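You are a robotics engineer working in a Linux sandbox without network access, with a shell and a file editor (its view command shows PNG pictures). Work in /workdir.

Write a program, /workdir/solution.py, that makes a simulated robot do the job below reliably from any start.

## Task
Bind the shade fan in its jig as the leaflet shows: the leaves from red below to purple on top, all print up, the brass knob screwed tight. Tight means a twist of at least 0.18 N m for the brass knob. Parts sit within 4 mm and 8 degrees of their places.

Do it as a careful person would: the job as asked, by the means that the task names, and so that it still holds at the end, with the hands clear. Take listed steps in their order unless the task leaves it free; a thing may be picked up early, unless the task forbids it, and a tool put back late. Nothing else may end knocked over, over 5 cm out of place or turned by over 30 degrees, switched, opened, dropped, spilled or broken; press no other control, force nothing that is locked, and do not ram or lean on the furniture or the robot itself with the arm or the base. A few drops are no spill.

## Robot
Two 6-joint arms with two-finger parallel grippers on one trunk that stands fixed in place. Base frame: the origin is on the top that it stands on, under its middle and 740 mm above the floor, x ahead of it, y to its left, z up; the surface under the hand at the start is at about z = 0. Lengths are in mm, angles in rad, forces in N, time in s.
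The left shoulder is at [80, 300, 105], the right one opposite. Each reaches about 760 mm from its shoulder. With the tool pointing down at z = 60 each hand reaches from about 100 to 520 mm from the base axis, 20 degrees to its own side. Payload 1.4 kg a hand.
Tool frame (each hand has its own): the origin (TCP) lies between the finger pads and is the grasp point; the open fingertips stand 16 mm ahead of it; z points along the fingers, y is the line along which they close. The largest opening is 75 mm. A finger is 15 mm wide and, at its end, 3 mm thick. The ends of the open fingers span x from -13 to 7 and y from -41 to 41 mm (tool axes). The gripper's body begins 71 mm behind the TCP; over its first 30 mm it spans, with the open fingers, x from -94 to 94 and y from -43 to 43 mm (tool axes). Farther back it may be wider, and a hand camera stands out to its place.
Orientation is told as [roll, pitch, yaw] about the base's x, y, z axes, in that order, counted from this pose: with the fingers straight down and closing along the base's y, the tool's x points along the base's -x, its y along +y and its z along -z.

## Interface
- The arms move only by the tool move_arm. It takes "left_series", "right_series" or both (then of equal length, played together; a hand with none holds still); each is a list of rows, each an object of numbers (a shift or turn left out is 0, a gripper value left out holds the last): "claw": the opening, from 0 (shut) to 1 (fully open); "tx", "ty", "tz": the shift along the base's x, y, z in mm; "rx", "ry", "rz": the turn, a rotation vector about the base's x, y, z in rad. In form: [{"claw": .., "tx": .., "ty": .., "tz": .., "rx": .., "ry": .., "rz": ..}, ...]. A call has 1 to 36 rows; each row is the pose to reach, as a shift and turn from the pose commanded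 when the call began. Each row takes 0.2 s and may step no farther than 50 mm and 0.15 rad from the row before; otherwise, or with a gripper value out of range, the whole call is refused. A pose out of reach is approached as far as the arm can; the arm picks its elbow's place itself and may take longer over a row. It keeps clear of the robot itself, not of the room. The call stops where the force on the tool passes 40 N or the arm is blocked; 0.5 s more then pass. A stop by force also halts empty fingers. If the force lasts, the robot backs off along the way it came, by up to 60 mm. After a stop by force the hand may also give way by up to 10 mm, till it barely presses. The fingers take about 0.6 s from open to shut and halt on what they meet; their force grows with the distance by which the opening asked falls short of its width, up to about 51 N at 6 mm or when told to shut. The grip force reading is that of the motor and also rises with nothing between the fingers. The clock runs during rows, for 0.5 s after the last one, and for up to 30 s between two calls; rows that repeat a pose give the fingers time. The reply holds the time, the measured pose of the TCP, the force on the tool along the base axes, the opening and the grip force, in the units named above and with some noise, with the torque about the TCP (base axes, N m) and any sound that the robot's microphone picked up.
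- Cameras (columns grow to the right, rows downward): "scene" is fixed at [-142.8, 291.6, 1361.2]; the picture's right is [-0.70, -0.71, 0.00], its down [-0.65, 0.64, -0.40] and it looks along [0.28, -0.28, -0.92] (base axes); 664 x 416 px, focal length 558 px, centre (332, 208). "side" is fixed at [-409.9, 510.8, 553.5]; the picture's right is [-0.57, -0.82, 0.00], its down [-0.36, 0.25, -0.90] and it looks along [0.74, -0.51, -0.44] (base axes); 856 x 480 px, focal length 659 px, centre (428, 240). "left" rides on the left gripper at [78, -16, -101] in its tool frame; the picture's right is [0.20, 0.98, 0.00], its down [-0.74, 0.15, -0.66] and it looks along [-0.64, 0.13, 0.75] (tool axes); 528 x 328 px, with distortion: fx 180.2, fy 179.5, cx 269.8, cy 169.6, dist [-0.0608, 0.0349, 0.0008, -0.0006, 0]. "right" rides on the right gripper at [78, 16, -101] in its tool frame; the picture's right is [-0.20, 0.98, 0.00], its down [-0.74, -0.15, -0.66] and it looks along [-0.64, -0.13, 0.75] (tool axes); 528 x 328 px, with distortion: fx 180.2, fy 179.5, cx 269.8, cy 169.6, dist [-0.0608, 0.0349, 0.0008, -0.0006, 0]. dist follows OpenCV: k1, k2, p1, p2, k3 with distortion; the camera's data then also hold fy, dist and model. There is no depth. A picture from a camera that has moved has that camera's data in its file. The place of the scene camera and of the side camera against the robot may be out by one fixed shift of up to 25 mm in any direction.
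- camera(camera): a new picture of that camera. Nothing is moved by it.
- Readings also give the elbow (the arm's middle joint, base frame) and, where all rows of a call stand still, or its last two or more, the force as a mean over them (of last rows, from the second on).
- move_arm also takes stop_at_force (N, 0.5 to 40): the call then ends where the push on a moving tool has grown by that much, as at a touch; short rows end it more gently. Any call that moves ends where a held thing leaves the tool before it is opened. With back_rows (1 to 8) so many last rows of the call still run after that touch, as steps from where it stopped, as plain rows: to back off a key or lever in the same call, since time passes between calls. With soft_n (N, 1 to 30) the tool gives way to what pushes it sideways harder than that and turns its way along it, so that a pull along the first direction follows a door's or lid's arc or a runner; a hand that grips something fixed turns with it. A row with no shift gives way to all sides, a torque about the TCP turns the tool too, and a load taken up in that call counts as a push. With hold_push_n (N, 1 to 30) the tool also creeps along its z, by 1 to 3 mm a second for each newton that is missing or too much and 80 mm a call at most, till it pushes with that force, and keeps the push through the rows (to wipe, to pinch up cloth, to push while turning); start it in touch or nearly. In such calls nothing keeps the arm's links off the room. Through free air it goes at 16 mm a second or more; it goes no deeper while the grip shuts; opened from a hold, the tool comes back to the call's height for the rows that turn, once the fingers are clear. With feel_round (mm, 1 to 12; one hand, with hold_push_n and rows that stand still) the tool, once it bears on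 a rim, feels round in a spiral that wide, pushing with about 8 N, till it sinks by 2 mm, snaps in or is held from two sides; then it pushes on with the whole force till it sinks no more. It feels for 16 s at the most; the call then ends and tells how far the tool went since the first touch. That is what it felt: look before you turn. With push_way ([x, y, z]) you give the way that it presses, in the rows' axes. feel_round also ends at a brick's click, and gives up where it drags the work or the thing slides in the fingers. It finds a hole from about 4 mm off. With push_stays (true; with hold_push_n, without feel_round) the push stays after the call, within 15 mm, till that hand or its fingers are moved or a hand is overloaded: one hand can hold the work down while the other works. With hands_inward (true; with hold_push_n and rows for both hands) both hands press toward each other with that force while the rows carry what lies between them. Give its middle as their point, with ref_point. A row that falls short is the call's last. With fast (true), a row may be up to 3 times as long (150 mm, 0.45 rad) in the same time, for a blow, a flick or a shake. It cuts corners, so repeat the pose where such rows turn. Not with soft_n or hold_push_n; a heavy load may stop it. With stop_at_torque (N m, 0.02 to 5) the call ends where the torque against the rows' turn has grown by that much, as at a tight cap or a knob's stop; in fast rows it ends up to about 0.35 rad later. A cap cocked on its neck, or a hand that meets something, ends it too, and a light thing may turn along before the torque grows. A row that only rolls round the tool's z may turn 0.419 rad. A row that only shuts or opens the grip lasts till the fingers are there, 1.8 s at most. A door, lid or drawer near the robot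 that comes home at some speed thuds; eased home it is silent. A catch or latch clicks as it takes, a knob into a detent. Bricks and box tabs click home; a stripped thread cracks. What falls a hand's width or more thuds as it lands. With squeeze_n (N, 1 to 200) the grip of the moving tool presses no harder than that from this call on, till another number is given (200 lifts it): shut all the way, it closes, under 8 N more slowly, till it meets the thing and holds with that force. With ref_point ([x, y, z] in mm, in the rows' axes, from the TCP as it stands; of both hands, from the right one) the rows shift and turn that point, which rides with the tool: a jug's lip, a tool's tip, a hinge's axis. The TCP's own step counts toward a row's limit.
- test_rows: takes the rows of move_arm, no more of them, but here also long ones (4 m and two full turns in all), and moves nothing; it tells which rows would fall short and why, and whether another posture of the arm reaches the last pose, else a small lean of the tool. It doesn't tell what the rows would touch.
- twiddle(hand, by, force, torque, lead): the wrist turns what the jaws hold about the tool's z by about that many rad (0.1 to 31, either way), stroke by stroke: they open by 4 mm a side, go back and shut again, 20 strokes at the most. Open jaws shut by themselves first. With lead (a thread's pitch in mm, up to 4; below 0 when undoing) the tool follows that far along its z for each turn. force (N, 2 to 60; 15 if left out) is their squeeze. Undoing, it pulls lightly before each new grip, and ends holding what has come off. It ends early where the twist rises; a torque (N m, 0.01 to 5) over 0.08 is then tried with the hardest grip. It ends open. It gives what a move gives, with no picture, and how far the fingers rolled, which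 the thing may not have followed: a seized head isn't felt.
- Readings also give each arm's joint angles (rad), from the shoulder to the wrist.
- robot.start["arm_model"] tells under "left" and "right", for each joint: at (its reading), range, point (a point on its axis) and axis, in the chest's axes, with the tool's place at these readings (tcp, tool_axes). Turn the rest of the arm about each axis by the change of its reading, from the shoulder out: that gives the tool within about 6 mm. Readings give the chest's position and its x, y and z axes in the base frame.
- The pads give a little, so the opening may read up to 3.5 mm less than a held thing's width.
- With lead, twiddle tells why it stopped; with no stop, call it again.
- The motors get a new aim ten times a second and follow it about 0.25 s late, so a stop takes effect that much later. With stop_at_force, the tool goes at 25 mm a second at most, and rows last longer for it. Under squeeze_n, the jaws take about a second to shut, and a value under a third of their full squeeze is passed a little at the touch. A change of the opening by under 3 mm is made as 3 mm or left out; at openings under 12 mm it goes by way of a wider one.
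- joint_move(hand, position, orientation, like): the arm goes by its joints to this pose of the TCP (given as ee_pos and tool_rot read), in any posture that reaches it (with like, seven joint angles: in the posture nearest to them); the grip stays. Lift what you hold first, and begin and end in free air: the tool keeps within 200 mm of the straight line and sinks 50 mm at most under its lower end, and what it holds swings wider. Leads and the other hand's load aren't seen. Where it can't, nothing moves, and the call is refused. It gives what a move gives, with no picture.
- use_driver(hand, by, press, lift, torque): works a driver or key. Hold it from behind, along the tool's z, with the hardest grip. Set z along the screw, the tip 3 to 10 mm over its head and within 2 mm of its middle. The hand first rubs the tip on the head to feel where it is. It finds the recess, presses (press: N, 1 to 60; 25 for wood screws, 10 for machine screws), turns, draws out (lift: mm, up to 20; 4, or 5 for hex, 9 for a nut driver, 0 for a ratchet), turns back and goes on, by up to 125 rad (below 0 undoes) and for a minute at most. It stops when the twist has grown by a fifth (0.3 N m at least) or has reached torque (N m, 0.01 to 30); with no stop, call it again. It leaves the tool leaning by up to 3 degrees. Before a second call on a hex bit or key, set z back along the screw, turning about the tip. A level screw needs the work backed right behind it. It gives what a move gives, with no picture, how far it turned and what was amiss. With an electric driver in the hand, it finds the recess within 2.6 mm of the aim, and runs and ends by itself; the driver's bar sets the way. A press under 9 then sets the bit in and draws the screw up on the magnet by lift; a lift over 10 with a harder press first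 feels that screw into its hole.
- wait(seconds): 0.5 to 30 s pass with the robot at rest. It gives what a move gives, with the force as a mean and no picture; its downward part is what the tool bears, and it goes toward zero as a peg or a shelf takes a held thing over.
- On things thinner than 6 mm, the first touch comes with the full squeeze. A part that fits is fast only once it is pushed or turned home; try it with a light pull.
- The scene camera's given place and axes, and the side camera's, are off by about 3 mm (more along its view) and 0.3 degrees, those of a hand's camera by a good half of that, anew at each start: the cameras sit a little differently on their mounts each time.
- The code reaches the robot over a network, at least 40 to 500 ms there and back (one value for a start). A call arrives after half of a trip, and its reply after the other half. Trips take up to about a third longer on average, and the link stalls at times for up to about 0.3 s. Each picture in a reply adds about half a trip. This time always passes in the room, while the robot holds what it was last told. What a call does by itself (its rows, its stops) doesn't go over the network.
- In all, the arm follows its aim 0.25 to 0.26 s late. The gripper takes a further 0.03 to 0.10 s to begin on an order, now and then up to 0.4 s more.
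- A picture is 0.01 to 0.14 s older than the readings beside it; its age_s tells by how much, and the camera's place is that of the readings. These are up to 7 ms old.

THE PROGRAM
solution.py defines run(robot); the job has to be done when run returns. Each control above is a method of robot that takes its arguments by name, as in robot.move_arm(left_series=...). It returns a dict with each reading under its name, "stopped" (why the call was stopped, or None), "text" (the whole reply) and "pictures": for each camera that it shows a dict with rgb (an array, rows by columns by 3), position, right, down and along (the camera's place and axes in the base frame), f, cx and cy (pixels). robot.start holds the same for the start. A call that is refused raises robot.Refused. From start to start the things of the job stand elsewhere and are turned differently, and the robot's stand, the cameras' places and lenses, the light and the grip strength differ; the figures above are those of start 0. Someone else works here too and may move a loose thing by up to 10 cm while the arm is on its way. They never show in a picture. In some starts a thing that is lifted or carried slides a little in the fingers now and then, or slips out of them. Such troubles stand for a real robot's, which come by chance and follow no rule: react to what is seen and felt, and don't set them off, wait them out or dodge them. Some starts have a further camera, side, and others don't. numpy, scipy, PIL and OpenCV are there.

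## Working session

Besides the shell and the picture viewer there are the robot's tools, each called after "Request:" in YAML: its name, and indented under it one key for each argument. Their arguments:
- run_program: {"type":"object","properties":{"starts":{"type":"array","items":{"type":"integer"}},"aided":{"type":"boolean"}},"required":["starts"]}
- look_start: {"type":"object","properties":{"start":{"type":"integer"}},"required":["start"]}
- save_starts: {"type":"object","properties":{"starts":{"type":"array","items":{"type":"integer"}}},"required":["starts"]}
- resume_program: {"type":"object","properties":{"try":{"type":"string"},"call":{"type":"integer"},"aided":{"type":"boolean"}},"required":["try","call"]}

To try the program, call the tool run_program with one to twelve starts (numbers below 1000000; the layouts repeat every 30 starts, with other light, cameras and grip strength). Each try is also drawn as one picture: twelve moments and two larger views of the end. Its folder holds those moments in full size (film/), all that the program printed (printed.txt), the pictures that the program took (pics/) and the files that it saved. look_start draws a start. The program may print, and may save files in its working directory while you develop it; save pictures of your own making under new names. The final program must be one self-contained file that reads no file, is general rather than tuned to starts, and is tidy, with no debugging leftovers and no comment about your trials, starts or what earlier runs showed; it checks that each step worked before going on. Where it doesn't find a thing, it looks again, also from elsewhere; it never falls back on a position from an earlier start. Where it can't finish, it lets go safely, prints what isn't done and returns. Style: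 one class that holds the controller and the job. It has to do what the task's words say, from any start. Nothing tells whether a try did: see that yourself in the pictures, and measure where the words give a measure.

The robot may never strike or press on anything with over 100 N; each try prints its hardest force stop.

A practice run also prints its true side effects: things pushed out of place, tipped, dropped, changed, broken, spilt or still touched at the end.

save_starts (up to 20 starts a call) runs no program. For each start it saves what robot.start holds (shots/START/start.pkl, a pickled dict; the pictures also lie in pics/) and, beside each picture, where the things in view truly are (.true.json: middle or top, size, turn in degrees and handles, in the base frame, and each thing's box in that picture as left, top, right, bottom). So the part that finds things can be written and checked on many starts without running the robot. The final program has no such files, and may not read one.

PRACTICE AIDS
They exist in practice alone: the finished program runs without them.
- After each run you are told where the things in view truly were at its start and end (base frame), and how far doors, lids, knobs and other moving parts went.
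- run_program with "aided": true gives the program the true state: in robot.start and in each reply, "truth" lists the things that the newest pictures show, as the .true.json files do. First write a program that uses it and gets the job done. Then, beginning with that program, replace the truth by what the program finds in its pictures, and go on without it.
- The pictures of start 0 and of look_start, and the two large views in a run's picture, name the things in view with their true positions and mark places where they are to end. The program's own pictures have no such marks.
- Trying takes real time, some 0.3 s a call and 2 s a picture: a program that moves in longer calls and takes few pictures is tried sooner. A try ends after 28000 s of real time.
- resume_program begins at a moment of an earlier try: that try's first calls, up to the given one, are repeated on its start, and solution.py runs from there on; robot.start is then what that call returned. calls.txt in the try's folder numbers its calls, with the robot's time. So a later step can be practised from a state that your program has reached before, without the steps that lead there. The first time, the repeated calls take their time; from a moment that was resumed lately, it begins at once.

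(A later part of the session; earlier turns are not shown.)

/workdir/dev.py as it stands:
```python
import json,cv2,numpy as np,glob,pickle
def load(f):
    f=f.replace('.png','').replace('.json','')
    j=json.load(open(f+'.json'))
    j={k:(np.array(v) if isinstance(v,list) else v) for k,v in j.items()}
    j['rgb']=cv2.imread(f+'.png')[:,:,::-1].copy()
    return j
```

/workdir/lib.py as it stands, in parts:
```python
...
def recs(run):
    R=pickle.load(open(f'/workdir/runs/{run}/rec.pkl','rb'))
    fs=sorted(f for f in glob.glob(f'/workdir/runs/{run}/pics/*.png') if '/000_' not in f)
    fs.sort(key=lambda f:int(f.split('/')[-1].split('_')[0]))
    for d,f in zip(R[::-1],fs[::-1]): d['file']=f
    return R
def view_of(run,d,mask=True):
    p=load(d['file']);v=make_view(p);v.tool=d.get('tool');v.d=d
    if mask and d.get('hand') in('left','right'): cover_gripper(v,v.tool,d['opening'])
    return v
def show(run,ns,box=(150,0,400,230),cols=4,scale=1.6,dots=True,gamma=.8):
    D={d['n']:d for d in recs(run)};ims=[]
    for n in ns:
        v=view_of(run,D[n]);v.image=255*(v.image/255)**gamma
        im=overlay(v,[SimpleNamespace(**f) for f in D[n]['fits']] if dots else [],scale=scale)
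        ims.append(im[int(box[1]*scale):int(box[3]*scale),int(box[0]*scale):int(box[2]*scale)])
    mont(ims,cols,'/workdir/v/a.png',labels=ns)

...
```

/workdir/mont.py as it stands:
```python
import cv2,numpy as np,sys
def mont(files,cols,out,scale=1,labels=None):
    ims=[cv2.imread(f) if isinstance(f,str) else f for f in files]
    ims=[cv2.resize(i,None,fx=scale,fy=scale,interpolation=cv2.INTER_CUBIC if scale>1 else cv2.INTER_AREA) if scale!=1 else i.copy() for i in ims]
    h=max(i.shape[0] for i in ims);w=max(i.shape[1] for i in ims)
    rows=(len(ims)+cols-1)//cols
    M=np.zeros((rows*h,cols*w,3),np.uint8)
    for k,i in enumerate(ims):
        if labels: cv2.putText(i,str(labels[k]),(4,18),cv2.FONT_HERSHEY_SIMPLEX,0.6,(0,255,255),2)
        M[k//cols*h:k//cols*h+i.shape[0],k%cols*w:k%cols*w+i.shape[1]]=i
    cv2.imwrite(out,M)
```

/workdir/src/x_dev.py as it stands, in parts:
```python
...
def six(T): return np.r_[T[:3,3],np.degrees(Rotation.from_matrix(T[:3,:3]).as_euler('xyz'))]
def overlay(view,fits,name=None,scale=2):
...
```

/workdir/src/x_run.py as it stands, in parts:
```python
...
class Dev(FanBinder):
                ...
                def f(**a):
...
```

```bash
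cd /workdir && python3 -c "
from lib import *
ims=[];L=[]
for run,ns in (('021_start3',(10,15,17,22,26,32)),):
  D={d['n']:d for d in recs(run)}
  print(sorted(D)[:14])
  for n in ns:
    if n not in D: continue
    v=view_of(run,D[n])
    F=[f for f in D[n]['fits'] if f['name']=='back cover']
    F=sorted(F,key=lambda f:-f['share'])[:1]
    print(n,[(round(f['share'],2),round(f['score']),six(f['pose'])) for f in F],D[n]['truth'].get('back cover'))
    ims.append(overlay(v,[SimpleNamespace(**f) for f in F],scale=1.2));L.append(n)
mont(ims,3,'v/a.png',labels=L)
" | cut -c1-400
```

```text
[4, 7, 10, 13, 17, 22, 23, 26, 29, 32, 35, 38, 41, 44]
10 [(np.float64(0.81), 123, array([ 441.4, -241.1,    7.5,  -25.3,   -2. , -114.8]))] {'name': 'back cover', 'centre': [448.0, -237.0, 29.0], 'size': [160.0, 42.0, 45.0], 'yaw': -112.0, 'tilt': 25, 'foot_top_z': [0.0, 59.0]}
17 [(np.float64(0.74), 68, array([ 436.6, -232.1,    6.6,  -26.7,   -1. , -113.7]))] {'name': 'back cover', 'centre': [448.0, -237.0, 29.0], 'size': [160.0, 42.0, 45.0], 'yaw': -112.0, 'tilt': 25, 'foot_top_z': [0.0, 59.0]}
22 [(np.float64(0.67), 33, array([ 481.1, -183.3,  131. ,  155.1,   22.7, -140.8]))] {'name': 'back cover', 'centre': [451.0, -236.0, 116.0], 'size': [160.0, 42.0, 45.0], 'yaw': -113.0, 'tilt': 23, 'foot_top_z': [83.0, 149.0]}
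26 [(np.float64(0.36), -27, array([ 377.5, -553.5,  134.4, -178.9,   31.8, -147.9]))] {'name': 'back cover', 'centre': [339.0, -599.0, 124.0], 'size': [160.0, 42.0, 45.0], 'yaw': -133.0, 'tilt': 4, 'foot_top_z': [96.0, 151.0]}
32 [(np.float64(0.35), -27, array([ 376.9, -553.7,  134.4, -179. ,   31.8, -147.9]))] {'name': 'back cover', 'centre': [339.0, -598.0, 124.0], 'size': [160.0, 42.0, 45.0], 'yaw': -133.0, 'tilt': 4, 'foot_top_z': [96.0, 151.0]}
```

View /workdir/v/a.png

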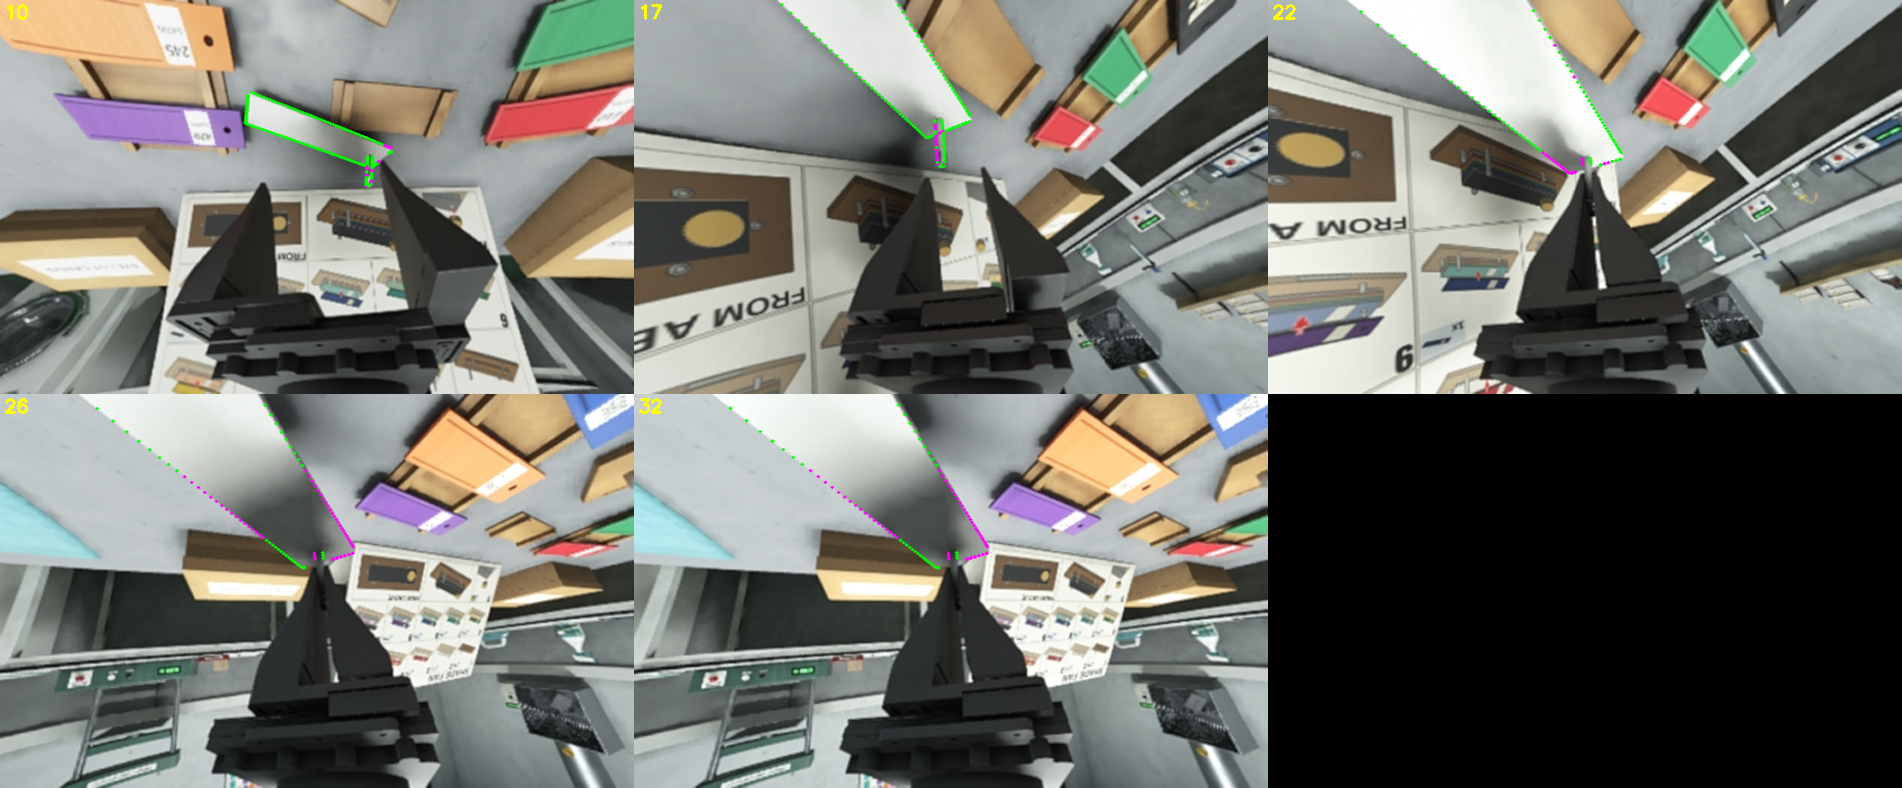

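```bash
cd /workdir && for s in 12 10 13; do echo == $s; awk '/BEGIN red/{exit} {print}' runs/021_start$s/log.txt | grep -v -E " fit |PLACES|watch|BEGIN|LOCATED jig" | cut -c1-210 ; done
```

```text
== 12
9 42 LOCATED back cover right [449.3 -46.   15.6 -23.6  -0.6 -64.3] TRUE [451.0, -57.0, 30.0] 112.0 tilt 27 z [0.0, 59.0]
10 42 PLAN back cover right [-60.8  -3.6  35.1 180.   40.  -45. ] False
12 45 TROUBLE back cover RuntimeError('the back cover is not where it was') @ ['take', 'take', 'refind']
21 54 LOCATED back cover right [449.6 -46.3  15.2 -23.6  -0.5 -64.3] TRUE [451.0, -57.0, 30.0] 112.0 tilt 27 z [0.0, 59.0]
22 54 PLAN back cover right [-61.8  -4.5  35.1 180.   40.  -60. ] False
24 57 TROUBLE back cover RuntimeError('the back cover is not where it was') @ ['take', 'take', 'refind']
33 67 LOCATED back cover right [449.5 -45.8  15.4 -23.5  -0.7 -64.5] TRUE [451.0, -57.0, 30.0] 112.0 tilt 27 z [0.0, 59.0]
34 67 PLAN back cover right [-63.1  -5.   35.1 180.   40.  -75. ] False
36 69 TROUBLE back cover RuntimeError('the back cover is not where it was') @ ['take', 'take', 'refind']
45 78 LOCATED back cover right [449.6 -46.   15.6 -23.7  -0.6 -64.3] TRUE [451.0, -57.0, 30.0] 112.0 tilt 27 z [0.0, 59.0]
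46 78 PLAN back cover right [-64.4  -5.1  35.1 180.   40.  -90. ] False
48 81 TROUBLE back cover RuntimeError('the back cover is not where it was') @ ['take', 'take', 'refind']
57 91 LOCATED back cover right [449.2 -45.5  15.7  23.7   0.9 115.4] TRUE [451.0, -57.0, 30.0] 112.0 tilt 27 z [0.0, 59.0]
60 100 PLAN back cover left [-59.4   1.3  35.1 180.   40.   15. ] False
62 107 TROUBLE back cover RuntimeError('the back cover is not where it was') @ ['take', 'take', 'refind']
73 146 LOCATED back cover left [440.  -47.1   2.4  28.4  -3.1 111.2] TRUE [451.0, -57.0, 30.0] 112.0 tilt 27 z [0.0, 59.0]
76 156 PLAN back cover right [-61.8   4.5  35.1 180.   40.   60. ] False
84 170   DIP 7 [1.4, 1.2, 1.0]
87 175 TOOK back cover 4.40 [-0.7 -0.1  3.3 -0.5  0.6 -0.4]
91 182 TROUBLE back cover RuntimeError('the back cover lies askew in the fingers') @ ['put_down', 'put_down', 'find_load']
101 196 PUT back cover [ 160.  -60.    0.    0.    0. -120.]
107 204 LOCATED back cover right [ 161.9  -52.1    2.4    0.1    4.3 -118.2] TRUE [162.0, -78.0, 22.0] -122.0 tilt 0 z [0.0, 45.0]
110 206 PLAN back cover right [-64.4   0.   37.  180.    0.   -0. ] True
114 211   post [-64.4   0.   67. ]
122 222   DIP 7 [-0.9, 0.5, 0.5]
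125 226 TOOK back cover 4.40 [-1.9 -0.2  0.4 -0.1 -0.7 -0.5]
144 248 CHECK back cover [-3.7 -0.1 30.6 -1.1  3.5 -0.1] TRUE [294.0, -132.0, 50.0] -99.0 tilt 4 z [22.0, 79.0]
144 248 TROUBLE back cover RuntimeError('the back cover does not lie right') @ ['check_plate', 'check_plate']
153 258 LOCATED back cover right [ 300.1 -116.3   28.2    1.9    7.1  -94.6] TRUE [294.0, -132.0, 50.0] -99.0 tilt 4 z [22.0, 79.0]
156 261 PLAN back cover right [-64.4   0.   37.  180.    0.   -0. ] True
160 266   post [-64.4   0.   67. ]
168 276   DIP 7 [-0.2, -0.5, -0.3]
171 280 TOOK back cover 4.60 [ 0.6 -0.  -0.5  0.4  0.7 -1.2]
190 301 CHECK back cover [ 0.1 -1.4 24.5 -1.4 -0.1 -0.5] TRUE [293.0, -133.0, 44.0] -100.0 tilt 0 z [22.0, 67.0]
190 301 TROUBLE back cover RuntimeError('the back cover does not lie right') @ ['check_plate', 'check_plate']
199 311 LOCATED back cover right [ 301.3 -120.7   17.2    8.9    3.5  -95.3] TRUE [293.0, -133.0, 44.0] -100.0 tilt 0 z [22.0, 67.0]
202 314 PLAN back cover right [-64.4   0.   37.  180.    0.   15. ] True
206 320   post [-64.4   0.   67. ]
214 329   DIP 7 [-1.4, -1.6, 0.1]
217 334 TOOK back cover 4.40 [ 1.   0.1 -0.1  0.1  0.3 -0.6]
230 349 CHECK back cover [-1.1 -0.5 19.3  0.1  1.3  0.1] TRUE [293.0, -133.0, 44.0] -99.0 tilt 0 z [22.0, 67.0]
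== 10
9 41 LOCATED back cover right [ 389.7 -132.2    8.   -29.    -0.3   71.8] TRUE [378.0, -131.0, 30.0] 76.0 tilt 30 z [0.0, 60.0]
11 41 PLAN back cover right [-64.4   0.   37.  180.    0.   30. ] True
15 51   post [-64.4   0.   67. ]
24 70   DIP 7 [-2.9, -2.0, 11.9]
25 72 TROUBLE back cover RuntimeError('the fingers missed the back cover') @ ['take', 'take']
34 88 LOCATED back cover right [ 414.3 -126.9  -10.8   -0.9    0.5   79.5] TRUE [405.0, -125.0, 22.0] 85.0 tilt 0 z [0.0, 45.0]
36 88 PLAN back cover right [-64.4   0.   37.  180.    0.   15. ] True
40 96   post [-64.4   0.   67. ]
48 114   DIP 7 [-3.4, -5.4, 23.5]
49 116 TROUBLE back cover RuntimeError('the fingers missed the back cover') @ ['take', 'take']
58 132 LOCATED back cover right [ 408.7 -120.2   -1.     4.2   -0.2   78.3] TRUE [405.0, -122.0, 22.0] 83.0 tilt 0 z [0.0, 45.0]
60 132 PLAN back cover right [-64.4   0.   37.  180.    0.   30. ] True
64 140   post [-64.4   0.   67. ]
73 160   DIP 7 [-1.1, -1.4, 13.2]
76 165 TOOK back cover 4.40 [ 0.6 -0.4 13.7  0.  -1.   2.3]
91 192 CHECK back cover [-0.8  0.2 23.  -0.4 -0.5 -0.1] TRUE [248.0, -132.0, 44.0] -80.0 tilt 0 z [22.0, 67.0]
== 13
9 41 LOCATED back cover left [450.2 347.8   9.2 -23.1  -0.6 -75.8] TRUE [454.0, 350.0, 29.0] -81.0 tilt 23 z [0.0, 58.0]
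10 41 PLAN back cover left [-61.6  -2.8  35.9 180.   30.  -45. ] False
18 52   DIP 7 [-2.5, 0.0, -0.8]
21 57 TOOK back cover 4.60 [3.7 2.  1.5 0.4 1.6 0.1]
25 64 TROUBLE back cover RuntimeError('the back cover lies askew in the fingers') @ ['put_down', 'put_down', 'find_load']
35 77 PUT back cover [140.   0.   0.   0.   0.  90.]
41 85 LOCATED back cover left [148.6  -3.4  -0.7   0.4   4.   89.9] TRUE [161.0, 3.0, 22.0] 86.0 tilt 0 z [0.0, 45.0]
43 85 PLAN back cover left [-64.4   0.   37.  180.    0.   -0. ] True
47 91   post [-64.4   0.   67. ]
55 103   DIP 7 [-1.0, 1.7, -0.9]
58 108 TOOK back cover 4.60 [-0.2  2.   0.3 -0.2 -1.3 -0.8]
73 126 CHECK back cover [ 0.6 -0.2 23.5 -1.7 -0.3  0.2] TRUE [255.0, 295.0, 44.0] 173.0 tilt 0 z [22.0, 67.0]
```

```bash
cd /workdir && python3 -c "
from lib import *
ims=[];L=[]
for run,ns in (('021_start12',(9,12)),('021_start10',(34,42,46,58,66,71,76))):
  D={d['n']:d for d in recs(run)}
  print(sorted(D)[:34])
  for n in ns:
    if n not in D: continue
    v=view_of(run,D[n])
    F=[f for f in D[n]['fits'] if f['name']=='back cover']
    F=sorted(F,key=lambda f:-f['score'])[:1]
    print(n,[(round(f['share'],2),round(f['score']),six(f['pose'])) for f in F],six(D[n]['tool']))
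    ims.append(overlay(v,[SimpleNamespace(**f) for f in F],scale=1.8)[:450,150:800]);L.append(n)
mont(ims,3,'v/a.png',labels=L)
" | cut -c1-300
```

```text
[3, 6, 9, 12, 18, 21, 24, 30, 33, 36, 42, 45, 48, 54, 57, 62, 69, 73, 78, 82, 87, 88, 91, 94, 97, 104, 107, 112, 114, 116, 120, 125, 127, 129]
9 [(np.float64(0.88), 118, array([449.3, -46. ,  15.6, -23.6,  -0.6, -64.3]))] [ 399.   -77.2  137.7 -180.     7.4 -146.6]
12 [(np.float64(0.89), 93, array([456.9, -45.8,  19.3,  23.8,  -1.4, 116.4]))] [ 432.5    8.9  138.3  166.3   27.6 -117.7]
[3, 6, 9, 13, 15, 18, 22, 31, 34, 38, 40, 42, 46, 55, 58, 62, 64, 67, 71, 76, 78, 80, 82, 84, 86, 91, 95, 99, 101, 103, 106, 110, 115, 117]
34 [(np.float64(0.9), 135, array([ 414.3, -126.9,  -10.8,   -0.9,    0.5,   79.5]))] [ 357.7 -151.1  110.8 -174.1    0.9 -152.1]
42 [(np.float64(0.88), 105, array([ 414.5, -130.1,   -3.4,   -1.1,   -0.7,   80.3]))] [ 382.1 -195.5  111.8 -175.5    1.4   97.1]
46 [(np.float64(0.87), 93, array([ 414.6, -129.7,   -3.7,   -0.7,   -0.3,   80.4]))] [ 387.6 -200.1   60.8 -176.7   -0.5   97.1]
58 [(np.float64(0.86), 132, array([ 408.7, -120.2,   -1.1,    4. ,   -0.2,   78.3]))] [ 384.6 -145.9   95.5 -177.4    5.1 -154.4]
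71 [(np.float64(0.84), 91, array([ 413.6, -124.7,   -2.4,   -1. ,   -0.5,   78.8]))] [ 401.6 -186.9   34.7 -179.     2.4  108.5]
76 [(np.float64(0.84), 50, array([ 395.9, -189.5,  104. , -176.4,    2.3,  110.9]))] [ 395.9 -190.3  105.9 -176.6    2.   108.7]
```

View /workdir/v/a.png

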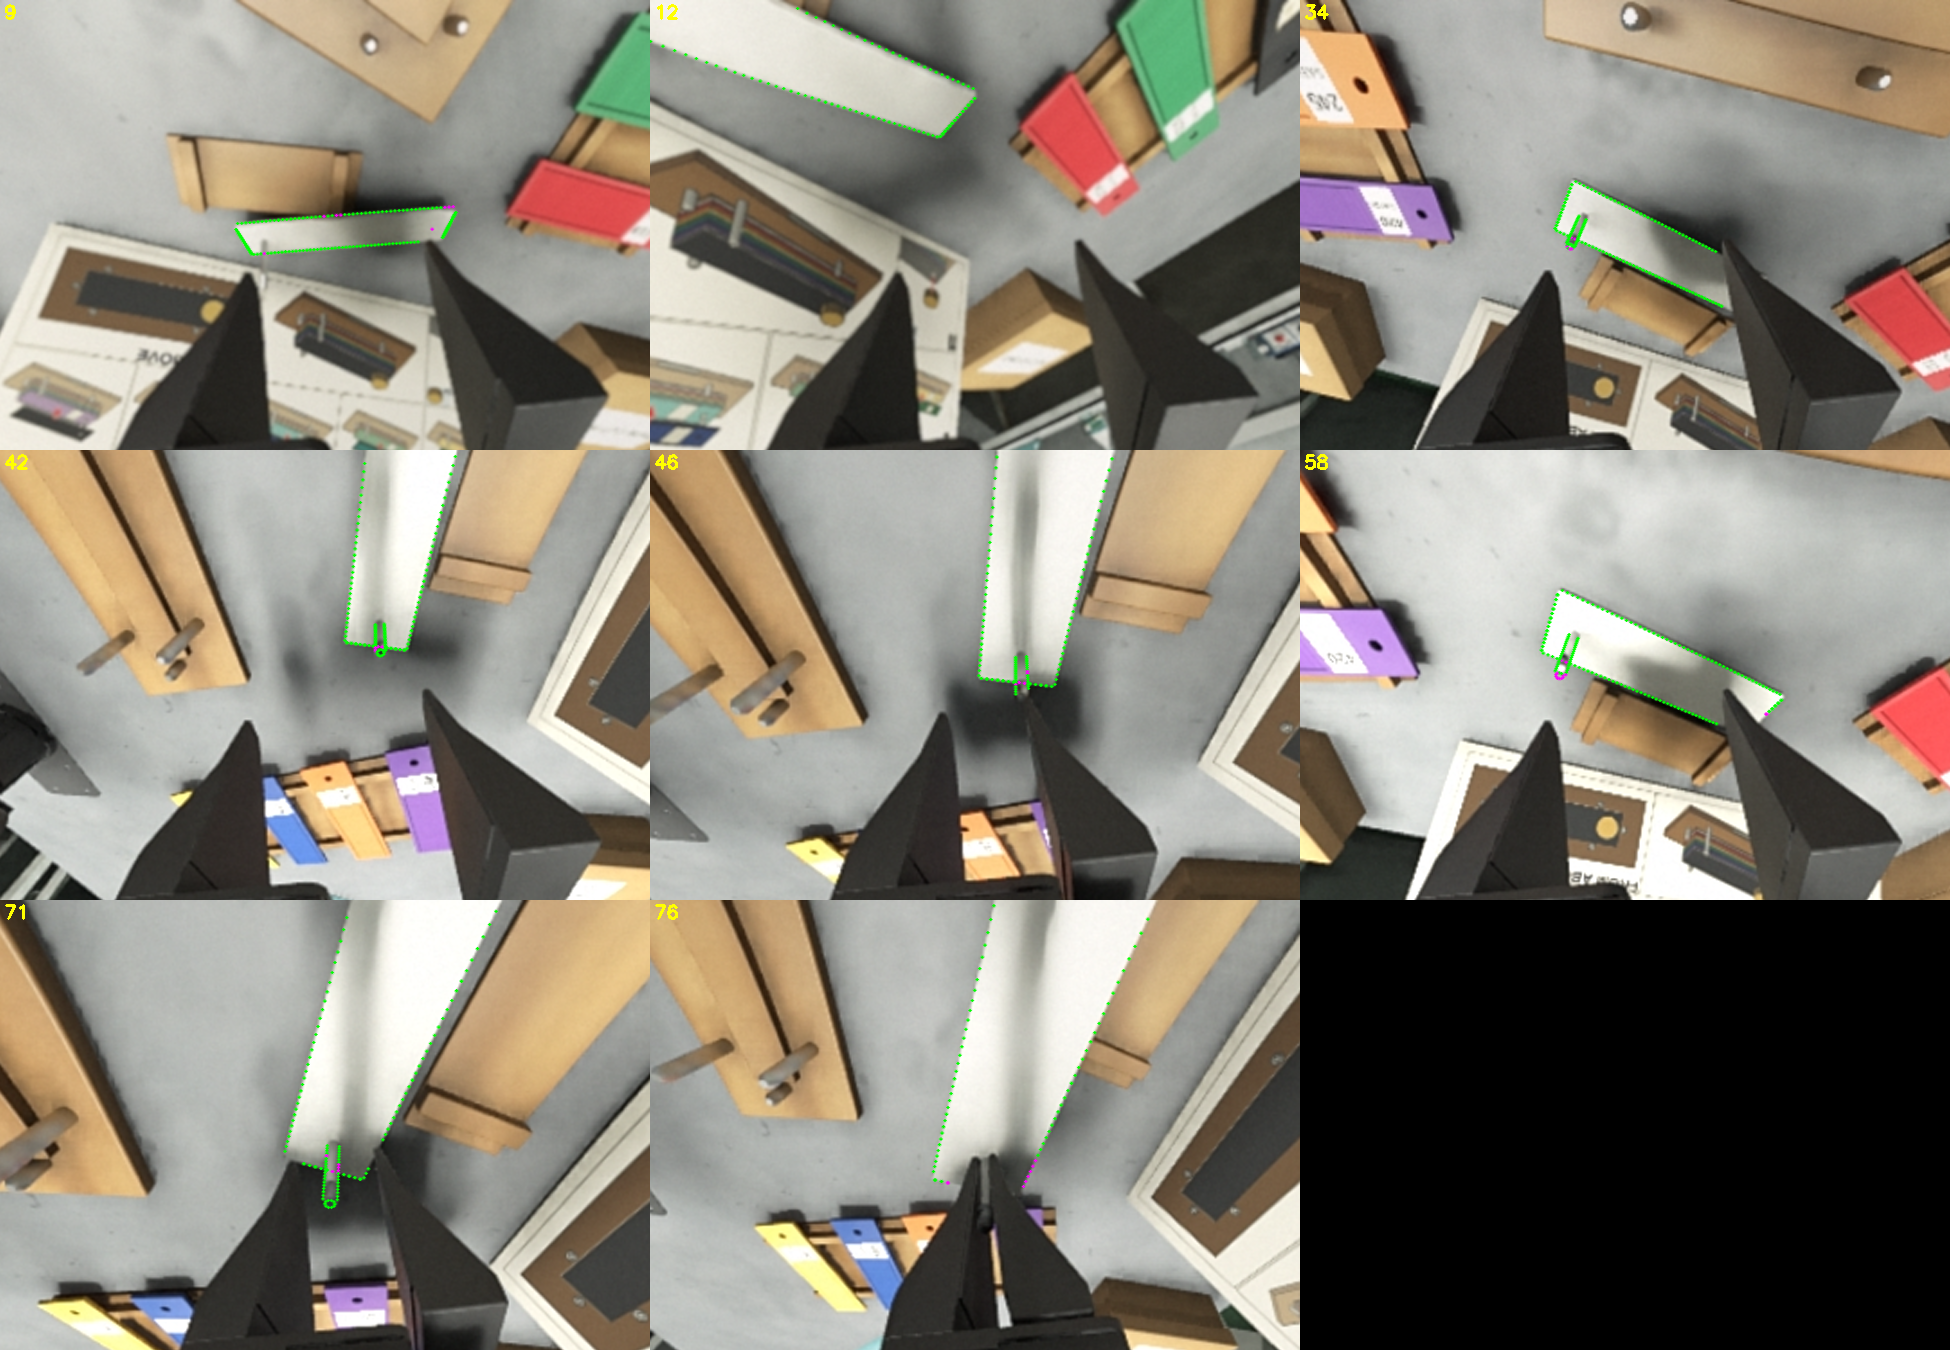

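```bash
cd /workdir && python3 -c "
from lib import *
for run in ('021_start10',):
  for d in recs(run)[:24]:
    if d['hand']!='scene': print(d['n'],six(d['tool']),d['q'][d['hand']].round(2).tolist(),d['opening'])
"; sed -n 16,27p runs/021_start10/calls.txt | cut -c1-200; awk '$1>=18 && $1<=25' runs/021_start10/log.txt | tail -8 | cut -c1-200; cat t33_?.txt; python3 -c "
from lib import *
show('021_start10',[18,22],box=(80,0,450,260),cols=2,scale=2)"
```

```text
6 [ 248.6 -132.4  134.7 -180.    -0.  -138.6] [0.73, 0.09, 1.69, 1.36, 1.57, 0.0] 75.0
9 [ 365.  -129.8  136.4 -179.9    0.6 -151.1] [0.51, 0.48, 1.18, 1.47, 1.57, 0.0] 75.0
13 [ 236.9  -64.6  131.9 -179.2   -0.4  -54.9] [1.07, 0.14, 1.65, 1.34, 1.58, -1.12] 75.0
15 [ 228.6  -68.3  106.3 -177.7   -0.1  -54.5] [1.09, 0.09, 1.81, 1.21, 1.59, -1.1] 75.0
18 [ 350.5 -185.   133.5  155.2   13.4   99.6] [0.4, -0.22, 2.04, 0.93, 1.88, 1.69] 75.0
22 [ 363.8 -189.7   82.2  150.4   12.5   98.2] [0.37, -0.22, 2.29, 0.6, 1.87, 1.66] 34.0
31 [ 215.1 -145.1  110.7 -173.8    0.5 -135.1] [0.85, -0.04, 1.92, 1.25, 1.68, 0.07] 75.0
34 [ 357.7 -151.1  110.8 -174.1    0.9 -152.1] [0.51, 0.39, 1.41, 1.32, 1.67, 0.02] 75.0
38 [ 222.8  -75.4  109.4 -172.2    0.1  -68.2] [1.12, 0.02, 1.87, 1.14, 1.66, -0.84] 75.0
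40 [ 215.8  -75.2   89.3 -173.2    0.8  -67.4] [1.13, 0.02, 1.95, 1.07, 1.64, -0.84] 75.0
42 [ 382.1 -195.5  111.8 -175.5    1.4   97.1] [0.19, 0.31, 1.52, 1.4, 1.59, 1.64] 75.0
46 [ 387.6 -200.1   60.8 -176.7   -0.5   97.1] [0.16, 0.33, 1.7, 1.17, 1.56, 1.61] 33.8
55 [ 230.6 -140.8   94.5 -177.3    2.  -137.4] [0.78, -0.0, 1.95, 1.17, 1.62, 0.04] 75.0
58 [ 384.6 -145.9   95.5 -177.4    5.1 -154.4] [0.46, 0.43, 1.41, 1.22, 1.62, 0.02] 75.0
62 [ 240.4  -69.6   93.5 -175.4    2.   -55.2] [1.04, 0.06, 1.88, 1.11, 1.57, -1.13] 75.0
64 [ 231.4  -71.5   68.4 -175.4    2.8  -54.7] [1.06, 0.05, 2.0, 1.0, 1.56, -1.12] 75.0
67 [ 395.  -184.    94.2 -175.7    0.7  108.8] [0.22, 0.4, 1.46, 1.35, 1.59, 1.46] 75.0
71 [ 401.6 -186.9   34.7 -179.     2.4  108.5] [0.22, 0.41, 1.69, 1.06, 1.61, 1.46] 34.0
76 [ 395.9 -190.3  105.9 -176.6    2.   108.7] [0.21, 0.38, 1.44, 1.37, 1.61, 1.46] 4.4
78 [ 231.3  -72.8  114.5 -176.5    3.3  -57.5] [1.05, 0.04, 1.82, 1.2, 1.55, -1.09] 4.4
80 [ 230.4  -70.8   86.  -175.7    3.7  -57. ] [1.05, 0.04, 1.93, 1.08, 1.55, -1.09] 4.4
82 [ 228.8  -71.5   70.4 -176.4    3.2  -56.5] [1.06, 0.06, 1.98, 1.03, 1.55, -1.09] 4.4
84 [ 232.4  -69.5   92.3 -178.     2.2  -57.6] [1.05, 0.09, 1.86, 1.15, 1.55, -1.08] 4.4
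16 59.5 s move_arm
17 61.2 s move_arm
18 61.5 s camera
19 63.1 s move_arm
20 63.4 s test_rows
21 64.8 s move_arm
22 65.1 s camera
23 68.5 s move_arm
24 70.1 s move_arm
25 72.2 s move_arm
26 73.3 s move_arm
27 74.7 s move_arm
18 61       fit back cover [ 401.5 -133.6   15.4  -31.4   -2.7   72.4] d [  2.4 -13.7   0.8  -2.4  -2.4  -0.6] 96 0.84 0.85
18 61       fit back cover [ 401.5 -133.6   15.4  -31.4   -2.8   72.5] d [-0.  -0.   0.1 -0.  -0.1  0. ] 96 0.84 0.85
18 61       fit back cover [ 401.6 -133.3   15.2   30.5    2.  -107.7] d [-2.8 13.7  0.7  1.5  1.7 -0.4] 62 0.82 1.00
18 61       fit back cover [ 401.5 -133.4   15.4   31.     2.4 -107.6] d [ 0.1  0.   0.2  0.4  0.4 -0. ] 62 0.83 1.00
22 65       fit back cover [ 399.  -134.4   15.6  -31.    -3.3   73. ] d [-1.5  1.7  1.4  0.5 -0.7  0.2] 64 0.72 0.73
24 70   DIP 7 [-2.9, -2.0, 11.9]
25 72 TROUBLE back cover RuntimeError('the fingers missed the back cover') @ ['take', 'take']
018_start15 42 24
018_start6 54 36
021_start10 94 57
018_start4 36 26
021_start1 58 44
```

View /workdir/v/a.png

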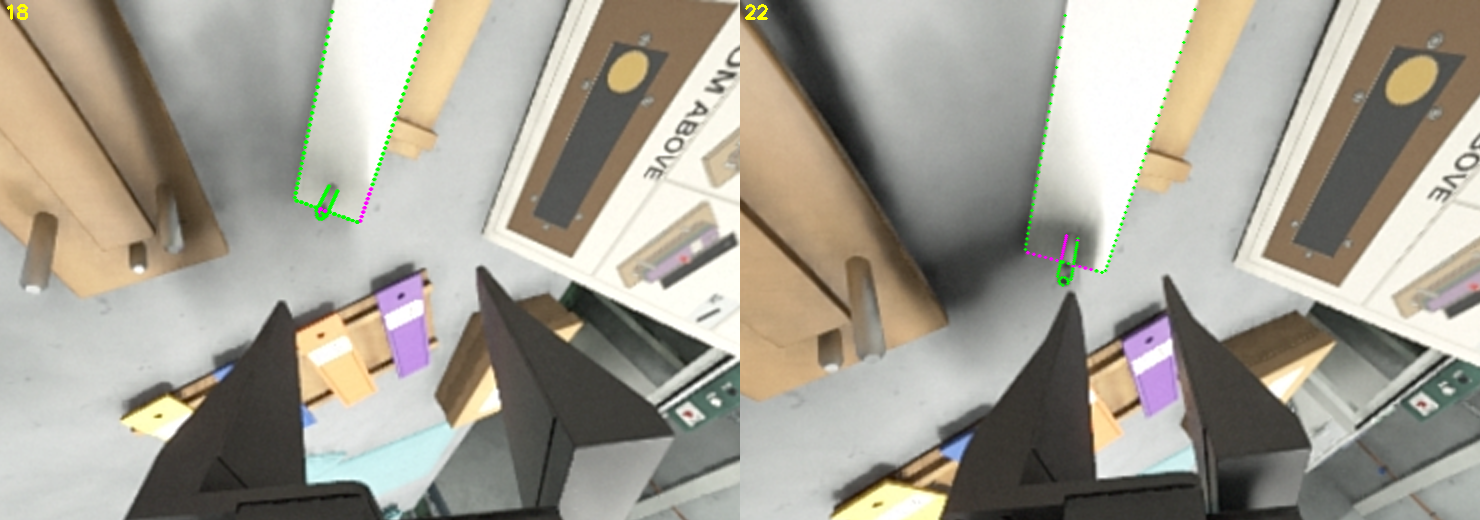

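```bash
cd /workdir && awk '$1>=335 && $1<=372' runs/021_start12/log.txt | grep -v " fit " | cut -c1-220; sed -n 340,356p runs/021_start12/calls.txt | cut -c1-220; ls runs/021_start12; grep -i -n "lean" -r runs/021_start12/*.txt | head; python3 -c "
from lib import *
for d in recs('021_start12'):
    if 335<d['n']<360 and d['hand']!='scene': print(d['n'],six(d['tool']),d['q'][d['hand']].round(2).tolist(),d['opening'])
"
```

```text
335 504    short right row 11, 12, 13, 14, 15 (row 11: the arm would meet the robot's body; short by 73.0 mm and 0.0 rad; no clear posture reaches the last pose from here; it does wit
336 504    short right row 19, 20, 21, 22, 23 (row 19: the arm would meet the robot's body; short by 96.0 mm and 0.14 rad; no clear posture reaches the last pose from here; it does wi
337 504 PLAN yellow right [ 18.4   0.   10.9 180.   10.  180. ] False
345 517   DIP 7 [-0.1, 0.8, 0.0]
348 521 TOOK yellow 41.00 [-2.1  0.1  1.9  0.3  0.5  0.1]
351 521 TEXT move_arm ['the right upper arm leant on something, up to 15 N']
356 538 PUT yellow [ 140. -160.    0.    0.    0.  120.]
356 538 BEGIN yellow
359 543 LOCATED yellow right [ 149.  -167.5   -0.4   -3.6   -0.6  121.1] TRUE [143.0, -185.0, 2.0] 117.0 tilt 0 z [0.0, 4.0]
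360 543    short right row 11, 12 (row 11: the arm would meet the robot's body; short by 7.0 mm and 0.0 rad; no clear posture reaches the last pose from here; it does with the tool tu
361 543    short right row 8, 11, 12 (row 8: the arm would meet the robot's body; short by 4.0 mm and 0.0 rad; no clear posture reaches the last pose from here; it does with the tool 
362 543    short right row 12, 13 (row 12: the arm would meet the robot's body; short by 5.0 mm and 0.0 rad; no clear posture reaches the last pose from here; it does with the tool tu
363 543    short right row 16, 17 (row 16: the arm would meet the robot's body; short by 9.0 mm and 0.0 rad; no clear posture reaches the last pose from here; it does with the tool tu
364 543    short right row 16, 17 (row 16: the arm would meet the robot's body; short by 9.0 mm and 0.0 rad; no clear posture reaches the last pose from here; it does with the tool tu
365 543    short right row 16, 17 (row 16: the arm would meet the robot's body; short by 7.0 mm and 0.0 rad; no clear posture reaches the last pose from here; it does with the tool tu
366 543    short right row 18 (row 18: the arm would meet the robot's body; short by 5.0 mm and 0.0 rad; another posture of the arm reaches the last pose)
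368 550    short left row 27, 28 (row 27: the arm would meet the robot's body; short by 3.0 mm and 0.0 rad; no clear posture reaches the last pose from here; it does with the tool tu
369 550    short right row 25 (row 25: the arm would meet the robot's body; short by 13.0 mm and 0.0 rad; no clear posture reaches the last pose from here; it does with the tool turne
370 550    short right row 26, 27 (row 26: the arm would meet the robot's body; short by 8.0 mm and 0.0 rad; no clear posture reaches the last pose from here; it does with the tool tu
371 550 PLAN yellow right [-24.5   0.    9.8 180.   30.  180. ] False
340 510.3 s move_arm
341 510.5 s test_rows
342 511.9 s move_arm
343 512.2 s camera
344 515.6 s move_arm
345 517.1 s move_arm
346 518.9 s move_arm
347 520.8 s move_arm
348 521.0 s camera
349 521.4 s camera
350 522.9 s test_rows
351 530.7 s move_arm
352 530.9 s camera
353 532.8 s move_arm
354 534.3 s move_arm
355 535.7 s move_arm
356 537.6 s move_arm
calls.txt
film
film.png
log.txt
pics
printed.txt
rec.pkl
solution.py
states.pkl
runs/021_start12/log.txt:772:351 521 TEXT move_arm ['the right upper arm leant on something, up to 15 N']
339 [ 168.5 -408.4  137.4  175.7   12.1   87.7] [-0.88, -0.53, 2.14, 1.32, 1.66, 0.71] 75.0
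343 [ 161.4 -411.7   64.3  177.6   13.5   87.9] [-0.89, -0.55, 2.44, 1.04, 1.7, 0.7] 60.4
348 [ 159.1 -405.8  132.7  179.8   13.1   88.3] [-0.84, -0.53, 2.16, 1.34, 1.73, 0.74] 41.0
352 [ 130.2 -147.6  133.5 -179.7    8.9  -60.7] [1.22, -0.39, 2.08, 1.34, 1.45, -0.85] 42.0
359 [ 137.5 -144.4  135.8  179.7   -0.1  172.1] [0.89, -0.31, 2.04, 1.4, 1.57, 1.02] 74.9
```

```bash
cd /workdir && awk '/BEGIN front/{p=1} /BEGIN knob/{exit} p' runs/021_start1/log.txt | grep -E "BEGIN|TOUCH|TROUBLE|TOOK|PLAN|post |CHECK|PUT|LOCATED front" | cut -c1-170; awk '/BEGIN front/{p=1} /BEGIN knob/{exit} p' runs/021_start15/log.txt | grep -E "TOUCH|TROUBLE|TOOK|PLAN|post |CHECK|PUT|LOCATED front" | cut -c1-170; cat t33_?.txt | tail -3
```

```text
412 587 BEGIN front cover
417 600 LOCATED front cover left [251.  164.4   7.9  -4.3   2.  -91.8] TRUE [258.0, 150.0, 16.0] -89.0 tilt 0 z [14.0, 18.0]
419 600 PLAN front cover left [-22.3   0.   10.7 180.   15.  180. ] True
423 607       fit post [314.8 -39.2  61.4  -3.4   1.8 -91.9] d [ 0.4 -0.   0.   0.  -0.   0. ] 0 0.50 1.00
425 610   post [-64.7  -0.7  67. ]
436 631 TROUBLE front cover RuntimeError('the arm stopped: stopped in row 6 (left hand): the held thing left the tool; the commanded pose is now the measured one') @ ['ta
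443 648 BEGIN front cover
447 660 LOCATED front cover left [241.5 163.6  11.7  -3.7   3.1 -90.5] TRUE [252.0, 153.0, 16.0] -89.0 tilt 0 z [14.0, 18.0]
449 660 PLAN front cover left [-24.5   0.    9.8 180.   30.  180. ] True
453 672       fit post [315.8 -15.8  60.   -4.3   0.7 -91.8] d [ 0.4 -0.6  0.  -0.  -0.   0. ] -19 0.13 1.00
455 673   post [-64.7  -0.7  67. ]
467 689 TOOK front cover 41.40 [ 2.8 -0.  -5.6  2.3  1.1  0.9]
481 707   TOUCH [0.9 0.2] [-0.1  0.  -1.3] 58.82
491 721   TOUCH [ 1.4 -0.8] [ 1.2 -0.6 -2. ] 57.88
499 730   TOUCH [1.7 0.5] [ 1.8  0.1 -1.7] 58.42
509 744   TOUCH [0.7 0.6] [ 0.6  0.4 -1.3] 58.57
523 763   TOUCH [1.2 1. ] [ 1.4  0.5 -1.2] 58.98
533 775   TOUCH [0.  1.3] [-0.2  1.3 -0.3] 60.12
551 798   TOUCH [ 0.6 -1.7] [ 0.8 -1.3 -1.7] 58.63
573 828   TOUCH [0.9 0.7] [-1.   0.8 -0.3] 60.08
595 857   TOUCH [2.9 0.9] [ 1.8  0.6 -0.5] 60.13
611 879   TOUCH [0.9 1.2] [1.4 0.6 0.1] 60.47
631 906   TOUCH [ 2.  -2.1] [ 3.4 -1.8 -1.7] 59.17
655 940   TOUCH [ 2.1 -0.2] [ 2.7 -0.2 -0.7] 59.91
657 942 TROUBLE front cover RuntimeError('the front cover does not go onto the post') @ ['lay_plate', 'thread', 'thread']
667 956 PUT front cover [249.6 156.9   6.7  -4.2   0.8 -90.5]
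675 973 BEGIN front cover
679 985 LOCATED front cover left [244.3 168.3   9.8  -4.8   1.8 -91.7] TRUE [252.0, 153.0, 16.0] -90.0 tilt 0 z [14.0, 18.0]
682 990 PLAN front cover right [  4.3  -0.   10.7 180.   15.   -0. ] True
686 999       fit post [309.7 -58.7  66.1  -0.2  -1.3 -86.7] d [ 0.7 -0.6 -0.  -0.   0.  -0. ] 11 0.71 1.00
688 1001   post [-64.1  -1.2  67. ]
700 1016 TOOK front cover 41.20 [ 1.1  1.5 -3.3  0.2  0.7  0. ]
714 1034   TOUCH [-2.  -0.6] [-1.8 -0.4 -7.5] 55.79
718 1038 CHECK front cover [-1.1 -1.  52.9 -0.5 -0.1  0.6] TRUE [304.0, -119.0, 55.0] -89.0 tilt 0 z [53.0, 58.0]
431 627 LOCATED front cover left [233.4 652.3  14.6  -2.6   2.5 -89.1] TRUE [249.0, 644.0, 16.0] -87.0 tilt 0 z [14.0, 18.0]
432 627 PLAN front cover left [  2.   0.  11. 180.   0.  -0.] False
443 640 TOOK front cover 41.20 [-0.2  0.3  0.1 -0.1  0.5 -0. ]
451 656 PUT front cover [ 200.   60.    0.    0.    0. -150.]
454 660 LOCATED front cover left [ 212.7   59.3    1.3    1.4    2.8 -150.1] TRUE [197.0, 66.0, 2.0] -147.0 tilt 0 z [0.0, 4.0]
456 660 PLAN front cover left [-18.4   0.   10.9 180.  -10.  180. ] True
459 664       fit post [166.5 393.8  69.7   3.8   2.   -6.5] d [-0.2 -0.  -0.   0.   0.   0. ] 14 0.76 1.00
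461 665   post [-65.1  -0.7  67. ]
473 684 TOOK front cover 40.90 [ 4.3  0.6 -7.   0.8  0.2 -0.4]
491 714   TOUCH [ 0.7 -0.6] [3.8 2.1 7.8] 75.35
503 732   TOUCH [ 0.2 -0.8] [-2.  -1.7  0.5] 69.71
512 739 CHECK front cover [-2.  -1.5 57.3  0.8  3.9  1. ] TRUE [230.0, 376.0, 63.0] -3.0 tilt 5 z [53.0, 73.0]
512 739 TROUBLE front cover RuntimeError('the front cover does not lie right') @ ['check_plate', 'check_plate']
521 746 LOCATED front cover left [228.6 390.5  75.9   1.5  14.6  -7.9] TRUE [230.0, 376.0, 63.0] -3.0 tilt 5 z [53.0, 73.0]
523 746 PLAN front cover left [-18.4   0.   10.9 180.  -10.  180. ] True
527 750   post [-65.1  -0.7  67. ]
539 763 TOOK front cover 41.20 [ 2.3  0.6  1.6 -0.   0.9 -0.7]
553 781   TOUCH [-0.9 -0.2] [-0.5 -0.5 -3.1] 66.01
577 818   TOUCH [-1.4 -0. ] [-1.2  0.1 -3.7] 65.81
601 857   TOUCH [-0.4 -1.2] [-0.8  0.6 -6.3] 63.16
605 861 CHECK front cover [-2.   0.5 54.7  0.   1.9 -0.3] TRUE [231.0, 378.0, 55.0] -4.0 tilt 0 z [53.0, 58.0]
021_start1 58 44
021_start12 85 66
021_start15 118 90
```

```bash
cd /workdir && awk '$1>=473 && $1<=512' runs/021_start15/log.txt | grep -E "watch|DIP|TOUCH" | cut -c1-200; python3 -c "
from lib import *
for d in recs('021_start15'):
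    if 473<=d['n']<=512 and d['hand']!='scene': t=d['truth'].get('front cover',{});print(d['n'],six(d['tool']),t.get('centre'),t.get('tilt'),t.get('foot_top_z'))
show('021_start15',[479,489,491,503],box=(60,0,460,260),cols=2,scale=1.8)"
```

```text
477 691   watch front cover [ 3.3  1.5 17.8] [ 2.6  1.4 83.9 -0.3  0.8  0.5] held [ -22.2    0.5   17.4  179.7   -8.3 -179.8] [1.0, 1.0, 0.6] 
479 694   watch front cover [1.2 0.7 7.2] [ 0.5  0.1 76.6  1.  -2.1  0.1] held [ -21.7    1.    14.6  179.8   -8.4 -179.5] [0.9, -1.0, -1.3] 
481 698   watch front cover [0.8 0.9 6.9] [ 0.   0.5 76.8  0.6 -2.6  0.2] held [ -21.6    1.6   12.5  179.4   -8.9 -179.2] [0.4, 0.1, 0.4] 
483 701   watch front cover [-1.8  0.8  7.2] [-2.6  0.6 78.   0.9 -3.4  0.4] held [ -19.7    2.5   10.5  179.4  -10.6 -178.9] [-0.8, 0.3, -0.4] 
485 704   watch front cover [-0.9  0.7  6.7] [-1.6  0.5 76.6  1.2 -2.6  0.4] held [ -19.7    2.9    9.5  179.4  -11.6 -178.6] [0.2, 0.3, 1.8] 
487 708   watch front cover [-0.5  0.9  6.6] [-1.2  0.5 76.   0.9 -2.1  0.3] held [ -19.6    3.1    8.9  179.4  -11.8 -178.4] [-0.9, 0.4, 2.1] 
489 711   watch front cover [2.8 0.9 7.2] [ 2.1  0.7 76.5  1.1 -2.1  0.4] held [ -20.5    3.4    8.   179.4  -11.8 -178.3] [-0.1, 0.0, 3.6] 
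490 714   DIP 14.71 [4.5, -1.7, 19.5]
491 714   watch front cover [3.8 2.1 7.8] [ 3.1  2.1 74.2 -0.9  0.5  0.6] held [ -20.8    2.7    7.7  179.1  -14.2 -178.5] [4.5, -1.7, 19.5] 
491 714   TOUCH [ 0.7 -0.6] [3.8 2.1 7.8] 75.35
493 716   watch front cover [4.9 2.1 9.2] [ 4.2  2.4 74.4 -1.1  1.6  0.8] held [ -22.1    2.7    7.7  179.   -13.5 -178.8] [1.4, -0.3, 10.9] 
495 720   watch front cover [-0.   0.6 -4.6] [-0.9 -0.2 66.8  0.9 -3.9 -0.1] held [ -19.6    1.4   12.7  179.1  -14.8 -178.4] [0.1, -1.1, 0.6] 
497 723   watch front cover [ 2.8 -0.1 -1. ] [ 2.   0.3 69.2  0.3 -2.9  1. ] held [ -19.5    0.7   16.4  178.4  -14.5 -178.7] [0.4, -0.5, -0.3] 
499 727   watch front cover [ 0.3 -0.5  7.4] [-0.3 -0.4 75.2  1.1 -0.7  0.7] held [ -20.4    0.8   14.1  178.7  -12.7 -178.6] [0.0, -1.2, 0.7] 
501 730   watch front cover [-0.2 -1.3  2.3] [-0.9 -1.4 72.1  0.7 -2.5  0.5] held [ -20.1    0.7   15.4  178.8  -13.  -178.8] [-0.4, 0.1, -0.3] 
502 732   DIP 9.84 [0.3, -0.5, 6.1]
503 732   watch front cover [-2.  -1.7  0.5] [-3.1 -1.4 60.5 -0.7  6.3  0.9] held [ -21.9    0.3   16.4  179.2   -8.9 -179.5] [0.3, -0.5, 6.1] 
503 732   TOUCH [ 0.2 -0.8] [-2.  -1.7  0.5] 69.71
473 [219.8  64.5 127.6 179.6 -14.6  30.1] [198.0, 66.0, 103.0] 2 [100.0, 107.0]
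475 [210.7 385.4 135.1 175.9 -12.2 174.3] [233.0, 378.0, 118.0] 0 [115.0, 120.0]
477 [213.  385.2 102.1 175.9 -10.7 174.6] [236.0, 378.0, 85.0] 1 [82.0, 89.0]
479 [210.5 384.7  91.4 174.6  -7.8 174.6] [234.0, 378.0, 75.0] 4 [67.0, 83.0]
481 [210.7 385.4  89.7 174.7  -7.8 175. ] [234.0, 379.0, 73.0] 4 [66.0, 80.0]
483 [209.8 386.3  88.9 174.3  -8.6 175.6] [233.0, 380.0, 72.0] 3 [66.0, 78.0]
485 [212.1 386.3  86.6 173.9 -10.4 175.9] [234.0, 381.0, 69.0] 2 [66.0, 72.0]
487 [212.4 386.7  85.5 174.1 -11.  176. ] [234.0, 381.0, 67.0] 2 [63.0, 72.0]
489 [214.4 387.   85.3 173.9 -10.8 176.3] [236.0, 381.0, 67.0] 2 [62.0, 72.0]
491 [216.1 387.7  82.4 175.4 -15.5 176. ] [236.0, 381.0, 67.0] 3 [62.0, 72.0]
493 [214.7 386.8  83.4 175.6 -16.1 175.9] [236.0, 381.0, 67.0] 3 [62.0, 72.0]
495 [211.2 384.3  79.8 173.7 -11.9 175.6] [233.0, 378.0, 63.0] 4 [58.0, 67.0]
497 [214.2 383.3  86.5 173.5 -12.8 176.4] [236.0, 378.0, 69.0] 4 [65.0, 73.0]
499 [211.7 382.8  91.  173.  -13.1 176.4] [233.0, 377.0, 73.0] 5 [69.0, 78.0]
501 [210.6 382.6  88.9 173.4 -11.6 175.9] [233.0, 376.0, 72.0] 4 [67.0, 77.0]
503 [209.5 381.8  80.9 175.1 -16.3 175.4] [230.0, 376.0, 63.0] 6 [52.0, 73.0]
508 [213.3 382.7  95.2 175.1 -11.1 174.3] [230.0, 376.0, 63.0] 5 [53.0, 73.0]
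510 [213.2 382.2 117.  175.3 -11.9 174.2] [230.0, 376.0, 63.0] 5 [53.0, 73.0]
512 [214.9 383.8 108.  175.4 -11.1 174.1] [230.0, 376.0, 63.0] 5 [53.0, 73.0]
```

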